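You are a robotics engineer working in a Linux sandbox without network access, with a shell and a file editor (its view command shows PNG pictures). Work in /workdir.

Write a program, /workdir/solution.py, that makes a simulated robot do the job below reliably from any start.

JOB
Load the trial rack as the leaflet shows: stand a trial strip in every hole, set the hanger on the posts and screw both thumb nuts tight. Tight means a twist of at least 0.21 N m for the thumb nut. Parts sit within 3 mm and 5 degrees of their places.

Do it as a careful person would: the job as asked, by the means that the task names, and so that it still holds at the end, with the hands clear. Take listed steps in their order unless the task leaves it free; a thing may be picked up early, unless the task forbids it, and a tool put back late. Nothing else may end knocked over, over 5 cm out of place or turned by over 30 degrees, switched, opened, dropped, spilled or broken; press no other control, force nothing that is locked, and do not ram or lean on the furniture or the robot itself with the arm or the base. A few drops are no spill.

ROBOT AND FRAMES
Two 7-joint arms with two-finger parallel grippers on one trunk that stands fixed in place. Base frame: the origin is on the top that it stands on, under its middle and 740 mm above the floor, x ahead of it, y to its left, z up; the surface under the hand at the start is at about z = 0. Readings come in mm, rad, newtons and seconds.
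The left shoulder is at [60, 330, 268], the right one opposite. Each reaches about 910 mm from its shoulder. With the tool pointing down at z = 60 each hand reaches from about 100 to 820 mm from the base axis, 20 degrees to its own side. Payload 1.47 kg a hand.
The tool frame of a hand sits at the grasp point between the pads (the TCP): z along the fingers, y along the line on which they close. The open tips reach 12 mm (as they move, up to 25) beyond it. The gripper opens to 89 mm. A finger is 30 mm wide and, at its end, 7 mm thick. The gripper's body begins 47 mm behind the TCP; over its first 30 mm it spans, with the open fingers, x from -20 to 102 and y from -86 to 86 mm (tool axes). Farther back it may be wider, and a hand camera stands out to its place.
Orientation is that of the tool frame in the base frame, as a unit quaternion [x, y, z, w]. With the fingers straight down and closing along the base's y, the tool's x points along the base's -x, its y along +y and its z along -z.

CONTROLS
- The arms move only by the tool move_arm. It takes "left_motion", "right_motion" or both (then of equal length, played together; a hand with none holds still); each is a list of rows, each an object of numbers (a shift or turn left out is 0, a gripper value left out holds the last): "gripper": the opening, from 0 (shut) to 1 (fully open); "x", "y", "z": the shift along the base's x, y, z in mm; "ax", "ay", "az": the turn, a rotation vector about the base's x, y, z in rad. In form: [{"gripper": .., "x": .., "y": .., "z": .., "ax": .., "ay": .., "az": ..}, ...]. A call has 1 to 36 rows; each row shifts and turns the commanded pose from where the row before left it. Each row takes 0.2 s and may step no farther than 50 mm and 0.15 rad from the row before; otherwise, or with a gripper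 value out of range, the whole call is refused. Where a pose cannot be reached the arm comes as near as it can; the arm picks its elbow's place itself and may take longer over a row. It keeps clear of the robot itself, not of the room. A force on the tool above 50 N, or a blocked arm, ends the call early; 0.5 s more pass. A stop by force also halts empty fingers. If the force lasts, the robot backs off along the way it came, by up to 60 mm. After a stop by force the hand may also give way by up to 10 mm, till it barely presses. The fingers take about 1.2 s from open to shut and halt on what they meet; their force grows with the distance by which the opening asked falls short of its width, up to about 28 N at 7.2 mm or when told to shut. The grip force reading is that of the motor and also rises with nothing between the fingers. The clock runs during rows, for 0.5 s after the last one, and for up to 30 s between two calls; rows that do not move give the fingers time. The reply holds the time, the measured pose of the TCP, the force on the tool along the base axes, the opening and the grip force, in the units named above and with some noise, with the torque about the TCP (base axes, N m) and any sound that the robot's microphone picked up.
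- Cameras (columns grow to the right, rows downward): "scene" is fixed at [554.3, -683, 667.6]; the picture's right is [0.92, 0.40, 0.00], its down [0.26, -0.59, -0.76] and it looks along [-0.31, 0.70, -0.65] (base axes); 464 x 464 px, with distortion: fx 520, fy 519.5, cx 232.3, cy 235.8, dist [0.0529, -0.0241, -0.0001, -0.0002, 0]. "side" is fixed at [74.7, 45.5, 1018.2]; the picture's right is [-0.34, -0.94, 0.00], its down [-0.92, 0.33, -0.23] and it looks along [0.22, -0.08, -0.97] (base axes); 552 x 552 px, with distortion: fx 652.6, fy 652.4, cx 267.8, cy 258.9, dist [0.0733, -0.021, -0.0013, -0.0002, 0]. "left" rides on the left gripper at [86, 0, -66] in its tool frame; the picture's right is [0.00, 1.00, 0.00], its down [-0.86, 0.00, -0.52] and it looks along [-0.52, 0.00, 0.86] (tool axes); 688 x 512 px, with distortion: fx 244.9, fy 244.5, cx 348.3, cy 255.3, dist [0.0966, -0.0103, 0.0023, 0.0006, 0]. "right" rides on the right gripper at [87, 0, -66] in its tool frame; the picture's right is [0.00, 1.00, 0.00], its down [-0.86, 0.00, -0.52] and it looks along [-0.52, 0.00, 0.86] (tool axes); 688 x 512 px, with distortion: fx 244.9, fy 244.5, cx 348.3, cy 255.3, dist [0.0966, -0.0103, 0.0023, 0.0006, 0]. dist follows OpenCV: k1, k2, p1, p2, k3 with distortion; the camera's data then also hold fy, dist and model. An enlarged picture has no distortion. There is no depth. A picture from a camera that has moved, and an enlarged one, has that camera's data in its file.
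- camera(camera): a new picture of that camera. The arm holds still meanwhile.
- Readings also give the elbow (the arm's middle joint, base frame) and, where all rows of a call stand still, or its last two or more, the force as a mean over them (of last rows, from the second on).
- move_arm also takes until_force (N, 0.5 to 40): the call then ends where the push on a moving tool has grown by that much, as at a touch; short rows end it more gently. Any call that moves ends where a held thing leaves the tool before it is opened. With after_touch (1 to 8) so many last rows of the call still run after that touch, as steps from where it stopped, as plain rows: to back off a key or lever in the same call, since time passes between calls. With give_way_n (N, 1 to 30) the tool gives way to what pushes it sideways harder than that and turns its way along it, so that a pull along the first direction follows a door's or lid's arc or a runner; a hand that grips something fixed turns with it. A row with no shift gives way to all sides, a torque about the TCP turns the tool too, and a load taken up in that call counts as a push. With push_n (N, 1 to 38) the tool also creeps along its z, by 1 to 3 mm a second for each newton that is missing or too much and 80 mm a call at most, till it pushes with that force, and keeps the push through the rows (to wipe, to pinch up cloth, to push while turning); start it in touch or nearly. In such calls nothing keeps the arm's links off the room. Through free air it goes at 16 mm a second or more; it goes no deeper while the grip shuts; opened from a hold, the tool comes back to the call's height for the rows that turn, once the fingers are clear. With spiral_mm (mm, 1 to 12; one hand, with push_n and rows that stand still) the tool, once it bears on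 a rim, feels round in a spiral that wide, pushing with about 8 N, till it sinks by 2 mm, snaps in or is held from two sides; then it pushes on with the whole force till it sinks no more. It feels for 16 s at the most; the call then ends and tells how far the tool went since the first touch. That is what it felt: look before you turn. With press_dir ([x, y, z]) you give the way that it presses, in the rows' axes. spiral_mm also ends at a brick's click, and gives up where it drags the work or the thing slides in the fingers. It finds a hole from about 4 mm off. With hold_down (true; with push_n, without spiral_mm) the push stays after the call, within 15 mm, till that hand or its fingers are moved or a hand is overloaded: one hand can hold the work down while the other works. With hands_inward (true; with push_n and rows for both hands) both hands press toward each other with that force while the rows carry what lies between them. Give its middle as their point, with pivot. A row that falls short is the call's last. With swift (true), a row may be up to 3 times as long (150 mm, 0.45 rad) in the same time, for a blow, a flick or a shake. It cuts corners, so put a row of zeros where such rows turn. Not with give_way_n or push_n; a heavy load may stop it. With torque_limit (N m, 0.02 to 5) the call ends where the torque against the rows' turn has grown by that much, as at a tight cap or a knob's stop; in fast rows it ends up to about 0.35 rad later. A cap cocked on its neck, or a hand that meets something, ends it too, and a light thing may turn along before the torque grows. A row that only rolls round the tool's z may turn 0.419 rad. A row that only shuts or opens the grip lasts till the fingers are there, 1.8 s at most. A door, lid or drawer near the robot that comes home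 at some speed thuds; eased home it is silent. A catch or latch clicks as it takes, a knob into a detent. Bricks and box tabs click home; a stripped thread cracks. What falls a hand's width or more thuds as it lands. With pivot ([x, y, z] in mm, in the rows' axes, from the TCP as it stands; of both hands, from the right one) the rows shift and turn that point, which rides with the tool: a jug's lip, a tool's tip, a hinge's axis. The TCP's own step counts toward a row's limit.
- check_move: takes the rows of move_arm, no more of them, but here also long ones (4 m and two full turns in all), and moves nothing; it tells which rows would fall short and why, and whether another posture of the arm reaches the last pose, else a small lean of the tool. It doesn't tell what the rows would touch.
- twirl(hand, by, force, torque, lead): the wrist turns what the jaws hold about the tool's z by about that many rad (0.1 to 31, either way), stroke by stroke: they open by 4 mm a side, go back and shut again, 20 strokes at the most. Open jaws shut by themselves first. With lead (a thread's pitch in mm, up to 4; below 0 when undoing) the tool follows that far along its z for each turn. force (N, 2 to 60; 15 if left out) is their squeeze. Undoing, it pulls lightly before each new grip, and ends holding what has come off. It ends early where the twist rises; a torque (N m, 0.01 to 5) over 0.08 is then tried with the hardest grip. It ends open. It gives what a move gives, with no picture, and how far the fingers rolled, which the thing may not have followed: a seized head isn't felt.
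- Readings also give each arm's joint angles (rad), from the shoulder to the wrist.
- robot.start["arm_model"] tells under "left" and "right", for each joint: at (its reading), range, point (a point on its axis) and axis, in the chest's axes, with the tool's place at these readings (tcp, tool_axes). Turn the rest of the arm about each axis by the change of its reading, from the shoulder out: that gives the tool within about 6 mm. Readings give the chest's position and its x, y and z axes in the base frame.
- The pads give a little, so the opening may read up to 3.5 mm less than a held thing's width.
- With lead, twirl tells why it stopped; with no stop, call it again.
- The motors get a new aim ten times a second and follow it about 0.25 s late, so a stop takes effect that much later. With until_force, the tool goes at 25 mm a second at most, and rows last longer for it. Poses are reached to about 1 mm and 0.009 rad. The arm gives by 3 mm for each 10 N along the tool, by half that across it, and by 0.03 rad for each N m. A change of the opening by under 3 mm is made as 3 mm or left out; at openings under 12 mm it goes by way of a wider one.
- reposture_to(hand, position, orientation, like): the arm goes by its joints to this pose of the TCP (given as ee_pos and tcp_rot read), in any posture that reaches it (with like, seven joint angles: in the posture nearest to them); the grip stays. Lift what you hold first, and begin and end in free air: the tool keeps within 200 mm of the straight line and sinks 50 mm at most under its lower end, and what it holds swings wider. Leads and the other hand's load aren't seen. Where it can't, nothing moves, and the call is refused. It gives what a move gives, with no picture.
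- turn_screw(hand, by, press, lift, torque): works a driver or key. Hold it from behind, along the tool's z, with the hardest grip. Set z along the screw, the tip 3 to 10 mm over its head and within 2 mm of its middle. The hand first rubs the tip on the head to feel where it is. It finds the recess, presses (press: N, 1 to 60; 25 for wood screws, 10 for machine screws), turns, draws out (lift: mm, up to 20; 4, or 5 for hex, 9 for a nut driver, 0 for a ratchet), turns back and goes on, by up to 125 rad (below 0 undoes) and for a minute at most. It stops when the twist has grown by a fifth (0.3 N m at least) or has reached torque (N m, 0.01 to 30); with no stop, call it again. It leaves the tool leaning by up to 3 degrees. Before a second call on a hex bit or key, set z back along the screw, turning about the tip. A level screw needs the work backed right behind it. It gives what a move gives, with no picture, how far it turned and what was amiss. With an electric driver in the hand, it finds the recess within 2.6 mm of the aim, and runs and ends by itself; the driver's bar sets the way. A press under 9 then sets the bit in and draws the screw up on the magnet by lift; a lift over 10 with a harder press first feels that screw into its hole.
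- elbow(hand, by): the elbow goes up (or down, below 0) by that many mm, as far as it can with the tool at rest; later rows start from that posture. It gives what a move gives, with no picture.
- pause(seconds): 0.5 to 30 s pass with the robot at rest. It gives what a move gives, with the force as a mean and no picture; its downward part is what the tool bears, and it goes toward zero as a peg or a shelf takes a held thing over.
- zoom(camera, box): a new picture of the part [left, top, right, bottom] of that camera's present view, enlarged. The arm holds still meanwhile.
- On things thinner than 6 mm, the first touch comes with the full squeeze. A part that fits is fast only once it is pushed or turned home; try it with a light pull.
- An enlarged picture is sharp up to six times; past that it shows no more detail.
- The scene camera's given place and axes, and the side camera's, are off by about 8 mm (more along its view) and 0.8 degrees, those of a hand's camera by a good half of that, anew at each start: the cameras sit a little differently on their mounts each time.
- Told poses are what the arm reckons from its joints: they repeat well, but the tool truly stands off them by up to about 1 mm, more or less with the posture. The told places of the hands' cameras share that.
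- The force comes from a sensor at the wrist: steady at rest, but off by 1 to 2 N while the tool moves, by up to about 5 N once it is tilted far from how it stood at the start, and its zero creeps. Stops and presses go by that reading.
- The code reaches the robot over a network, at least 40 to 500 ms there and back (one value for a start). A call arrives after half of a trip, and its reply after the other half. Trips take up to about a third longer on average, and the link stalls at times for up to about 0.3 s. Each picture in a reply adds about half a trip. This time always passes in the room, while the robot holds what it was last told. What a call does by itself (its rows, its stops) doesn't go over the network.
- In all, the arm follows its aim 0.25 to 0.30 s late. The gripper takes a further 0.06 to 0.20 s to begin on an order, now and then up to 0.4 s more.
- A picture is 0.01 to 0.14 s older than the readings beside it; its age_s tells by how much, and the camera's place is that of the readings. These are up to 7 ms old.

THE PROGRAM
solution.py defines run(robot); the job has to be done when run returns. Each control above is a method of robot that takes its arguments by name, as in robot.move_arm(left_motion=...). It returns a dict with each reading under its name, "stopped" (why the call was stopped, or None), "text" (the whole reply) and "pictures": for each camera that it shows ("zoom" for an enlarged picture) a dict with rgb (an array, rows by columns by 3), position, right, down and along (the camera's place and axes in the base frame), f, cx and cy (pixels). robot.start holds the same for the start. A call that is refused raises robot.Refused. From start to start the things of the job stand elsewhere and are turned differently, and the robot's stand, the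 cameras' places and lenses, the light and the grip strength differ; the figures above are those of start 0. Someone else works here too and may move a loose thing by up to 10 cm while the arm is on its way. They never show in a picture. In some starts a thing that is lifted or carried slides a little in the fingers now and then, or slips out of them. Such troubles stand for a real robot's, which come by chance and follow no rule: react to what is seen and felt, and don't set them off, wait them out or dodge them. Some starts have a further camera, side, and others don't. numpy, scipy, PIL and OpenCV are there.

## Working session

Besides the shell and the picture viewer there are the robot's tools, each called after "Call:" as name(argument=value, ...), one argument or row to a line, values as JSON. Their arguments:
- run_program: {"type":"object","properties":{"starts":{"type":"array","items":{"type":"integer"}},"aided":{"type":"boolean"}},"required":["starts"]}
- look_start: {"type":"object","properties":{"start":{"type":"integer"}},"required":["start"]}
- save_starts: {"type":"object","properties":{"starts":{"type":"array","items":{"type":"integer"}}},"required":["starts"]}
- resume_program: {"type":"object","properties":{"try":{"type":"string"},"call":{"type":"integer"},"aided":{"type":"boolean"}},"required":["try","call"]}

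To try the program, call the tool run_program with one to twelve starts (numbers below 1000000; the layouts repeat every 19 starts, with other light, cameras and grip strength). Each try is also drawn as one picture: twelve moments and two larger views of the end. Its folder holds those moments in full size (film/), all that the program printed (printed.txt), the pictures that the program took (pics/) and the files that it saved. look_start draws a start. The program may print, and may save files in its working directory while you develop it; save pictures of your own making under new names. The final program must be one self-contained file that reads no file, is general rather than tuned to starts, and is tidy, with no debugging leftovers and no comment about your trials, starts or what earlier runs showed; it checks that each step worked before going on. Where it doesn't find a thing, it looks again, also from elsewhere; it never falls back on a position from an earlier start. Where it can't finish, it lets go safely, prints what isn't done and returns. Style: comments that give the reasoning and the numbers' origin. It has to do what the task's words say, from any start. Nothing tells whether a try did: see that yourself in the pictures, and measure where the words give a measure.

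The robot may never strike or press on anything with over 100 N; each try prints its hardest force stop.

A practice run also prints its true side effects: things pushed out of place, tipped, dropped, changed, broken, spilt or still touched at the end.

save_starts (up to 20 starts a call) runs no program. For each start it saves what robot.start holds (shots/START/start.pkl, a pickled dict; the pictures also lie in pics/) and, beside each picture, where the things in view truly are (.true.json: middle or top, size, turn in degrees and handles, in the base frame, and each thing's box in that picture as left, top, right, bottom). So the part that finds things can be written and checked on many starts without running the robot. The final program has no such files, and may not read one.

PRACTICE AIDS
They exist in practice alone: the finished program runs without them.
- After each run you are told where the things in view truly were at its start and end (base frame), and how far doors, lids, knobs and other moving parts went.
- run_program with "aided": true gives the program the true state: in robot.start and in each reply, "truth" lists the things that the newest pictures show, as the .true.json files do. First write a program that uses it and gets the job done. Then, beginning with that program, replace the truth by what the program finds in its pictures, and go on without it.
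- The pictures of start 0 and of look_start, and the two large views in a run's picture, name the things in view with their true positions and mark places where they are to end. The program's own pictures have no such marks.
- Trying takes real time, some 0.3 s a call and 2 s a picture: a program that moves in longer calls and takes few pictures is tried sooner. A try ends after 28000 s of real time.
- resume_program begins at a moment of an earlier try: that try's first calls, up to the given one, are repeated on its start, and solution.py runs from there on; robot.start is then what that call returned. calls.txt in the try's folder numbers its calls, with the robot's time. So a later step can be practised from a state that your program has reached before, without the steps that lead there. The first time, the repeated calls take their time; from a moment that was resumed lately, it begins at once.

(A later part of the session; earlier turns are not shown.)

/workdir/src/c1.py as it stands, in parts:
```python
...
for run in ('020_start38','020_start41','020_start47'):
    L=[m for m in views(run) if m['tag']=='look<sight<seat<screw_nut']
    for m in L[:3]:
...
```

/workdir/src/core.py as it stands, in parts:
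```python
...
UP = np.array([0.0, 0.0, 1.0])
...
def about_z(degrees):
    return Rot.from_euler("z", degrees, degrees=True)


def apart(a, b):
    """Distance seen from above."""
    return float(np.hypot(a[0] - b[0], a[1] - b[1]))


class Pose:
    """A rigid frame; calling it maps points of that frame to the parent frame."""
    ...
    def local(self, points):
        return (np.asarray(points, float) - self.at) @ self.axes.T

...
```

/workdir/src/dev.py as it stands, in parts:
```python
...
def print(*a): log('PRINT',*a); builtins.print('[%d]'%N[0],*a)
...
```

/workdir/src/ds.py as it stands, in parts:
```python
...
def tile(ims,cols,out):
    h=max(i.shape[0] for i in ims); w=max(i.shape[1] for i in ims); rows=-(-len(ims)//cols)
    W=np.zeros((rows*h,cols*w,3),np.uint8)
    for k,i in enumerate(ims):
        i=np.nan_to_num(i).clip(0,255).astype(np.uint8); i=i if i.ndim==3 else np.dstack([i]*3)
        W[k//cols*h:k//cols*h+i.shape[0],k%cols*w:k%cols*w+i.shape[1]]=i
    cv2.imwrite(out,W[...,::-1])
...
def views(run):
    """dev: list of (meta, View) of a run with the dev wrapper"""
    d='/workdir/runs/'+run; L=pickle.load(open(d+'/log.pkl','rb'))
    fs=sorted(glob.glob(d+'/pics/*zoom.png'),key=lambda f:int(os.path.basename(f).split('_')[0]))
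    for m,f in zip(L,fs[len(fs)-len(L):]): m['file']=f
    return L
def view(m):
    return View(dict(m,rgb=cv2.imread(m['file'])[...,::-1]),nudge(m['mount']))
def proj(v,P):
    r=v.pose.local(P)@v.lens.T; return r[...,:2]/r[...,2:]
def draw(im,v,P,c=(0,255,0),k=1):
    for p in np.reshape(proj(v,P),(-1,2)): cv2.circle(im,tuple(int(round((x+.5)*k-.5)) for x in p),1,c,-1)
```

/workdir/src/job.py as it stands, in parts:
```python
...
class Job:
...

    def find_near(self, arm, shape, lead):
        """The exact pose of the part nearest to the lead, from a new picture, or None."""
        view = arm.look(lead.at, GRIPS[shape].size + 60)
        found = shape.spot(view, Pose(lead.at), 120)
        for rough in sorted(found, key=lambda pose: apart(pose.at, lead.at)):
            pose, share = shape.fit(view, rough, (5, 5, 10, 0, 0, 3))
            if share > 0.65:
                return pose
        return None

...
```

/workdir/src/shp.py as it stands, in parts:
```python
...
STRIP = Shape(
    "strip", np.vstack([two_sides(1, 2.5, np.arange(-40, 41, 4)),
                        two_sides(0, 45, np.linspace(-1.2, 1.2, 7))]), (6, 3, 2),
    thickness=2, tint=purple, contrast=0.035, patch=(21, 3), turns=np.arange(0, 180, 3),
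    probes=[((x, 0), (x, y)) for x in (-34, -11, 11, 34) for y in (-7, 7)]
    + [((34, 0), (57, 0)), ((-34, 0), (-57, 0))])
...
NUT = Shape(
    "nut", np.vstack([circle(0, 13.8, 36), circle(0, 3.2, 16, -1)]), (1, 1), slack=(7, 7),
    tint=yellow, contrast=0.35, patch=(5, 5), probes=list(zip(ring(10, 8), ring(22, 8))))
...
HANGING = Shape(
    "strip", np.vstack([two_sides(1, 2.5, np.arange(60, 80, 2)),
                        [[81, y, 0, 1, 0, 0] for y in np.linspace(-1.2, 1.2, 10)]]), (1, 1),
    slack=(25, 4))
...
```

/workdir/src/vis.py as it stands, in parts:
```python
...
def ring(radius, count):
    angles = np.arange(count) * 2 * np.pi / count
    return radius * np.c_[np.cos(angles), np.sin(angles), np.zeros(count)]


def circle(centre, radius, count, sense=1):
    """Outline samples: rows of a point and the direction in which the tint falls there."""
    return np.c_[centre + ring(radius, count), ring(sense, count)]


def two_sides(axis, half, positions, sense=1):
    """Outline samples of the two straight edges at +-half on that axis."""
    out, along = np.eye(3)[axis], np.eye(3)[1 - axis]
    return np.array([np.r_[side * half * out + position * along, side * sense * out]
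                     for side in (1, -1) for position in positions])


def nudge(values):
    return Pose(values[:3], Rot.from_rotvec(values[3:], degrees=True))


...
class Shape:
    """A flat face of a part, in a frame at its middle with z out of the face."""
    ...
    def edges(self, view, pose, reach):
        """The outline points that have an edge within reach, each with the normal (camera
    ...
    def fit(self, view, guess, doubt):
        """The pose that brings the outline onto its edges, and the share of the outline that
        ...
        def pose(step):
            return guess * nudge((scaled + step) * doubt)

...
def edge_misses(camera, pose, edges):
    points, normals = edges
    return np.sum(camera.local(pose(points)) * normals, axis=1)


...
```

```bash
cd /workdir/src; cat > c6.py <<'E'
from ds import *
import dataclasses
runs=[os.path.basename(d) for d in sorted(glob.glob('../runs/020_*'))]
A=[(r,m) for r in runs for m in views(r)]
S=[]
for r,m in A:
    if m['tag'].startswith(('look<find_near','look<pick_up')) and 'strip' in m['tag']:
        T=nudge(m['tool']); far='find_near' in m['tag']; aim=T([0,0,189 if far else 74])
        t=min([t for t in m['truth'] if 'strip' in t['name']],key=lambda t:apart(t['centre'],aim))
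        if abs(aim[2]-12)<10: S.append((r,m['n'],far,view(m),Pose(np.array(t['centre'])+[0,0,1],about_z(t['yaw']))))
for hw,hl,th in ((2.5,45,2),(2.3,44.9,1),(2.3,44.9,0),(2.4,44.9,0),(2.2,44.8,1)):
    sh=dataclasses.replace(STRIP,outline=np.vstack([two_sides(1,hw,np.arange(-40,41,4)),two_sides(0,hl,np.linspace(-1.2,1.2,7))]),thickness=th)
    for far in (1,0):
        o=[]
        for r,n,f,v,P in S:
            if f!=far: continue
            ray=P.at-v.pose.at; g=Pose(v.pose.at+ray*((10 if far else 14)-v.pose.at[2])/ray[2],P.rot)
            p,q=sh.fit(v,g,(5,5,10,0,0,3) if far else (3,3,3,0,0,2)); o.append((q,p.at[2]))
        o=np.array(o); print(hw,hl,th,far,len(o),np.sort(o[:,0])[:6],'z',o[:,1].mean().round(2),o[:,1].std().round(2),o[:,1].min().round(1),o[:,1].max().round(1))
o=[]
for r,m in A:
    if m['tag']=='look<sight<seat<stand_strip':
        v=view(m); sh=dataclasses.replace(HANGING,outline=np.vstack([two_sides(1,2.15,np.arange(60,80,2)),HANGING.outline[20:]]))
        p,q=sh.fit(v,nudge(m['tool'])*nudge(m['held']),(2,2,0,0,0,0)); e=sh.edges(v,p,1); o.append((q,np.median(edge_misses(v.pose,p,e)[:20])))
o=np.array(o); print('hang',np.sort(o[:,0])[:10],o[:,1].min(),o[:,1].max())
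for r,m in A:
    if m['tag']=='look<sight<seat<screw_nut':
        v=view(m); T=nudge(m['tool']); t=min([t for t in m['truth'] if 'nut' in t['name']],key=lambda t:apart(t['centre'],T.at))
        fits=[NUT.fit(v,Pose(T([0,0,12.5+sag]),about_z(T.yaw)),(2,2,3,0,0,0)) for sag in (0,6)]
        print(r,m['n'],'true',T.local(np.array(t['centre'])+7*UP),*[(T.local(p.at),round(float(q),2)) for p,q in fits])
E
python3 c6.py | sed 's/array//g' | awk 'NR<=11 || NR%2==0'; grep -h -B0 "fit hanger" ../runs/020*/log.txt | awk '$0~/ 1[0-9][0-9]\.[0-9 ]*\] yaw/' | cut -c1-130
```

```text
2.5 45 2 1 87 [0.66 0.71 0.73 0.79 0.88 0.89] z 13.39 0.6 10.8 14.4
2.5 45 2 0 85 [0.62 0.62 0.62 0.66 0.73 0.8 ] z 13.8 0.31 12.9 14.4
2.3 44.9 1 1 87 [0.89 0.96 0.96 0.98 0.98 0.98] z 14.51 0.59 12.0 15.5
2.3 44.9 1 0 85 [0.98 0.98 1.   1.   1.   1.  ] z 14.6 0.3 13.7 15.1
2.3 44.9 0 1 87 [0.93 0.96 0.96 0.96 0.98 0.98] z 14.95 0.57 12.8 16.0
2.3 44.9 0 0 85 [0.98 0.98 1.   1.   1.   1.  ] z 15.03 0.3 14.2 15.6
2.4 44.9 0 1 87 [0.91 0.95 0.96 0.96 0.98 0.98] z 14.87 0.57 12.7 15.8
2.4 44.9 0 0 85 [0.96 0.98 0.98 0.98 0.98 0.98] z 14.99 0.3 14.2 15.6
2.2 44.8 1 1 87 [0.93 0.96 0.96 0.96 0.96 0.96] z 15.14 0.59 12.6 16.2
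2.2 44.8 1 0 85 [0.98 1.   1.   1.   1.   1.  ] z 14.95 0.3 14.1 15.5
hang [0.93 1.   1.   1.   1.   1.   1.   1.   1.   1.  ] -0.09994881525062893 0.09999418423627549
020_start38 638 true [-0.26  0.63 12.1 ] (([-1.74,  0.25, 12.82]), 0.88) (([ 1.21,  0.42, 19.29]), 0.4)
020_start38 747 true [-0.37  0.25 12.6 ] (([-0.82, -0.52, 12.43]), 0.83) (([-2.79, -0.66, 14.28]), 0.65)
020_start38 789 true [-0.88  0.27 12.01] (([-0.41, -0.39, 12.04]), 0.87) (([-3.58, -0.58, 15.19]), 0.63)
020_start38 821 true [-0.79  0.13 12.2 ] (([-0.86, -0.53, 12.56]), 0.87) (([-2.32, -0.61, 13.89]), 0.71)
020_start41 581 true [ 1.9   0.07 12.1 ] (([ 2.92, -0.37, 11.29]), 0.77) (([-0.6 , -0.37, 14.32]), 0.6)
020_start41 712 true [ 1.47  0.25 14.1 ] (([ 0.79, -1.46, 14.35]), 0.96) (([ 0.42, -1.45, 14.72]), 0.96)
020_start41 728 true [ 0.84  0.12 13.7 ] (([ 0.41, -1.2 , 14.1 ]), 0.96) (([ 0.02, -1.22, 14.48]), 0.92)
020_start41 750 true [ 2.    0.01 13.9 ] (([ 0.76, -1.55, 13.89]), 0.98) (([ 0.34, -1.56, 14.31]), 0.96)
020_start41 827 true [ 1.34 -0.05 14.1 ] (([ 0.82, -1.3 , 13.68]), 0.96) (([ 0.27, -1.32, 14.22]), 0.94)
020_start47 719 true [-1.25  0.23 13.  ] (([-1.64,  0.98, 13.06]), 0.98) (([-2.26,  0.94, 13.6 ]), 1.0)
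020_start49 699 true [-0.38  0.58 19.6 ] (([ 1.1 , -1.08, 17.12]), 0.62) (([-1.17, -1.16, 19.32]), 0.65)
020_start49 705 true [-0.41  0.67 19.1 ] (([ 1.29, -0.89, 17.02]), 0.63) (([-1.06, -0.95, 19.3 ]), 0.65)
020_start49 711 true [-0.57  0.83 19.7 ] (([ 0.41, -0.56, 17.49]), 0.63) (([-1.72, -0.61, 19.55]), 0.71)
      fit hanger [355.82 -20.26 152.75] yaw 89.7 d [-0.44  0.05 -0.15 -0.21 -0.23 -0.11] share 0.70
      fit hanger [356.43 -18.92 114.42] yaw 89.8 d [ 1.09 -0.46 -0.58  0.    0.5  -0.03] share 0.53
      fit hanger [354.45  31.09 153.65] yaw 90.0 d [-0.19  0.18 -0.35 -0.29 -0.21  0.16] share 0.74
      fit hanger [356.09  31.65 113.88] yaw 89.6 d [ 1.39 -0.86 -1.12  0.    0.65 -0.17] share 0.52
      fit hanger [354.85 -22.16 152.62] yaw 90.2 d [-1.21  0.86 -0.08  0.07 -0.27  0.14] share 0.68
      fit hanger [355.96 -21.14 114.2 ] yaw 90.0 d [-0.1  -0.19 -0.8   0.    0.56 -0.11] share 0.55
      fit hanger [303.5  -21.7  152.62] yaw 89.9 d [-0.24  0.19 -0.28 -0.19  0.12  0.21] share 0.56
      fit hanger [303.34 -21.51 113.91] yaw 90.0 d [-0.5   0.39 -1.09  0.    0.54  0.06] share 0.71
      fit hanger [302.29 -69.76 151.86] yaw 90.0 d [-0.37  1.7   0.05 -0.46 -0.18  0.22] share 0.83
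      fit hanger [305.41 -69.7  114.13] yaw 89.9 d [ 0.34 -0.75 -0.87  0.   -0.08 -0.2 ] share 0.52
```

```bash
cd /workdir/src; cat > c7.py <<'E'
from ds import *
runs=[os.path.basename(d) for d in sorted(glob.glob('../runs/020_*'))]
STUD = Shape("stud", np.vstack([[[0, 2.9 * side, -z, 0, side, 0] for side in (1, -1) for z in range(2, 11)],
                                circle(0, 2.1, 48)[np.arange(-4, 5)]]), (1, 1), slack=(3.5, 3.5))
ims=[]
for r in runs:
    L=[m for m in views(r) if m['tag']=='look<sight<seat<screw_nut']
    if r[-2:] in('41','49'): continue
    for i,m in enumerate(L):
        v=view(m); R=nudge(m['rack']); T=nudge(m['tool']); end=np.sign(R.local(T.at)[1])
        top=R([0,end*93,70]); k=4; p,q=STUD.fit(v,Pose(top,about_z(T.yaw+180)),(2,2,0,0,0,0)); print(r,m['n'],p.at,p.at-top,q)
        im=cv2.resize(v.rgb,None,fx=k,fy=k,interpolation=cv2.INTER_CUBIC)
        draw(im,v,p(STUD.outline[:,:3]),k=k); draw(im,v,p(ring(3,16)-15*UP),(255,0,0),k=k)
        c=(proj(v,top)*k).astype(int)
        if i<3: ims.append(im[max(0,c[1]-300):c[1]+110,c[0]-110:c[0]+110]*1.3)
tile(ims,6,'../v/m1.png')
E
python3 c7.py
```

```text
020_start38 638 [354.09  74.08 130.  ] [-2.45  0.6   0.  ] 0.5555555555555556
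020_start38 716 [ 354.38 -112.36  130.  ] [-1.66  0.15  0.  ] 1.0
020_start38 747 [ 351.92 -114.09  130.  ] [-4.12 -1.57  0.  ] 0.9259259259259259
020_start38 781 [ 354.75 -111.85  130.  ] [-1.29  0.67  0.  ] 1.0
020_start38 789 [ 351.81 -114.09  130.  ] [-4.23 -1.57  0.  ] 0.8888888888888888
020_start38 802 [ 354.24 -112.25  130.  ] [-1.8   0.27  0.  ] 1.0
020_start38 821 [ 351.97 -113.87  130.  ] [-4.07 -1.36  0.  ] 0.8888888888888888
020_start38 855 [ 354.59 -112.03  130.  ] [-1.45  0.49  0.  ] 1.0
020_start47 611 [352.21  69.88 130.  ] [-3.26 -2.53  0.  ] 0.5555555555555556
020_start47 719 [ 357.86 -112.16  130.  ] [2.29 1.93 0.  ] 0.8148148148148148
020_start55 599 [304.41  21.37 130.  ] [ 0.93 -1.02  0.  ] 0.6666666666666666
```

View /workdir/v/m1.png

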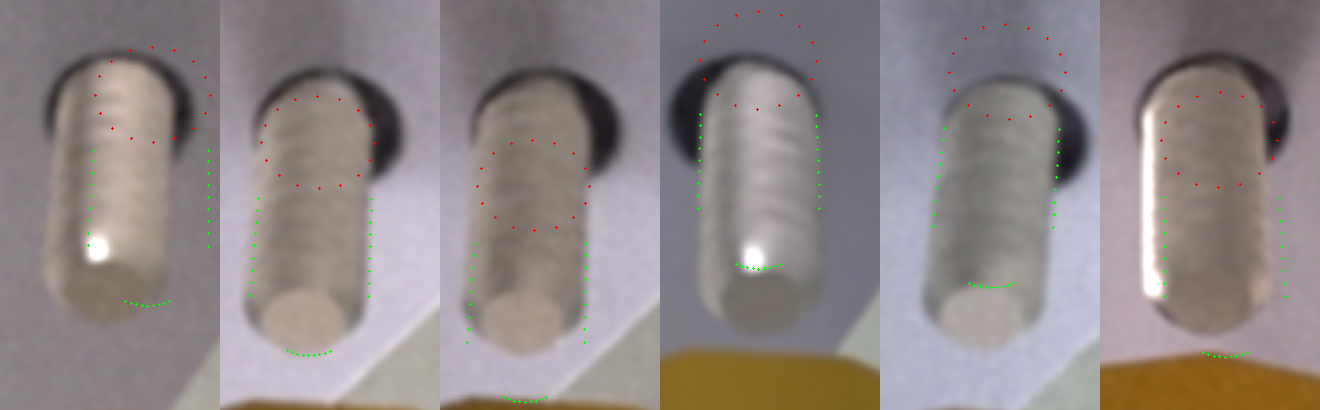

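```bash
cd /workdir/src; sed -i 's/(1, 1), slack=(3.5, 3.5))/(4, 2, 2), tint=yellow)/' c7.py; python3 c7.py
```

```text
020_start38 638 [356.07  72.63 130.  ] [-0.47 -0.85  0.  ] 1.0
020_start38 716 [ 354.2  -111.96  130.  ] [-1.84  0.55  0.  ] 1.0
020_start38 747 [ 354.12 -111.97  130.  ] [-1.92  0.55  0.  ] 1.0
020_start38 781 [ 354.5  -111.45  130.  ] [-1.54  1.07  0.  ] 1.0
020_start38 789 [ 354.33 -111.79  130.  ] [-1.71  0.73  0.  ] 1.0
020_start38 802 [ 354.02 -111.9   130.  ] [-2.02  0.62  0.  ] 1.0
020_start38 821 [ 354.35 -111.69  130.  ] [-1.69  0.83  0.  ] 1.0
020_start38 855 [ 354.35 -111.64  130.  ] [-1.69  0.88  0.  ] 1.0
020_start47 611 [355.25  71.68 130.  ] [-0.21 -0.74  0.  ] 1.0
020_start47 719 [ 354.56 -114.16  130.  ] [-1.02 -0.07  0.  ] 1.0
020_start55 599 [303.65  22.87 130.  ] [0.17 0.49 0.  ] 1.0
```

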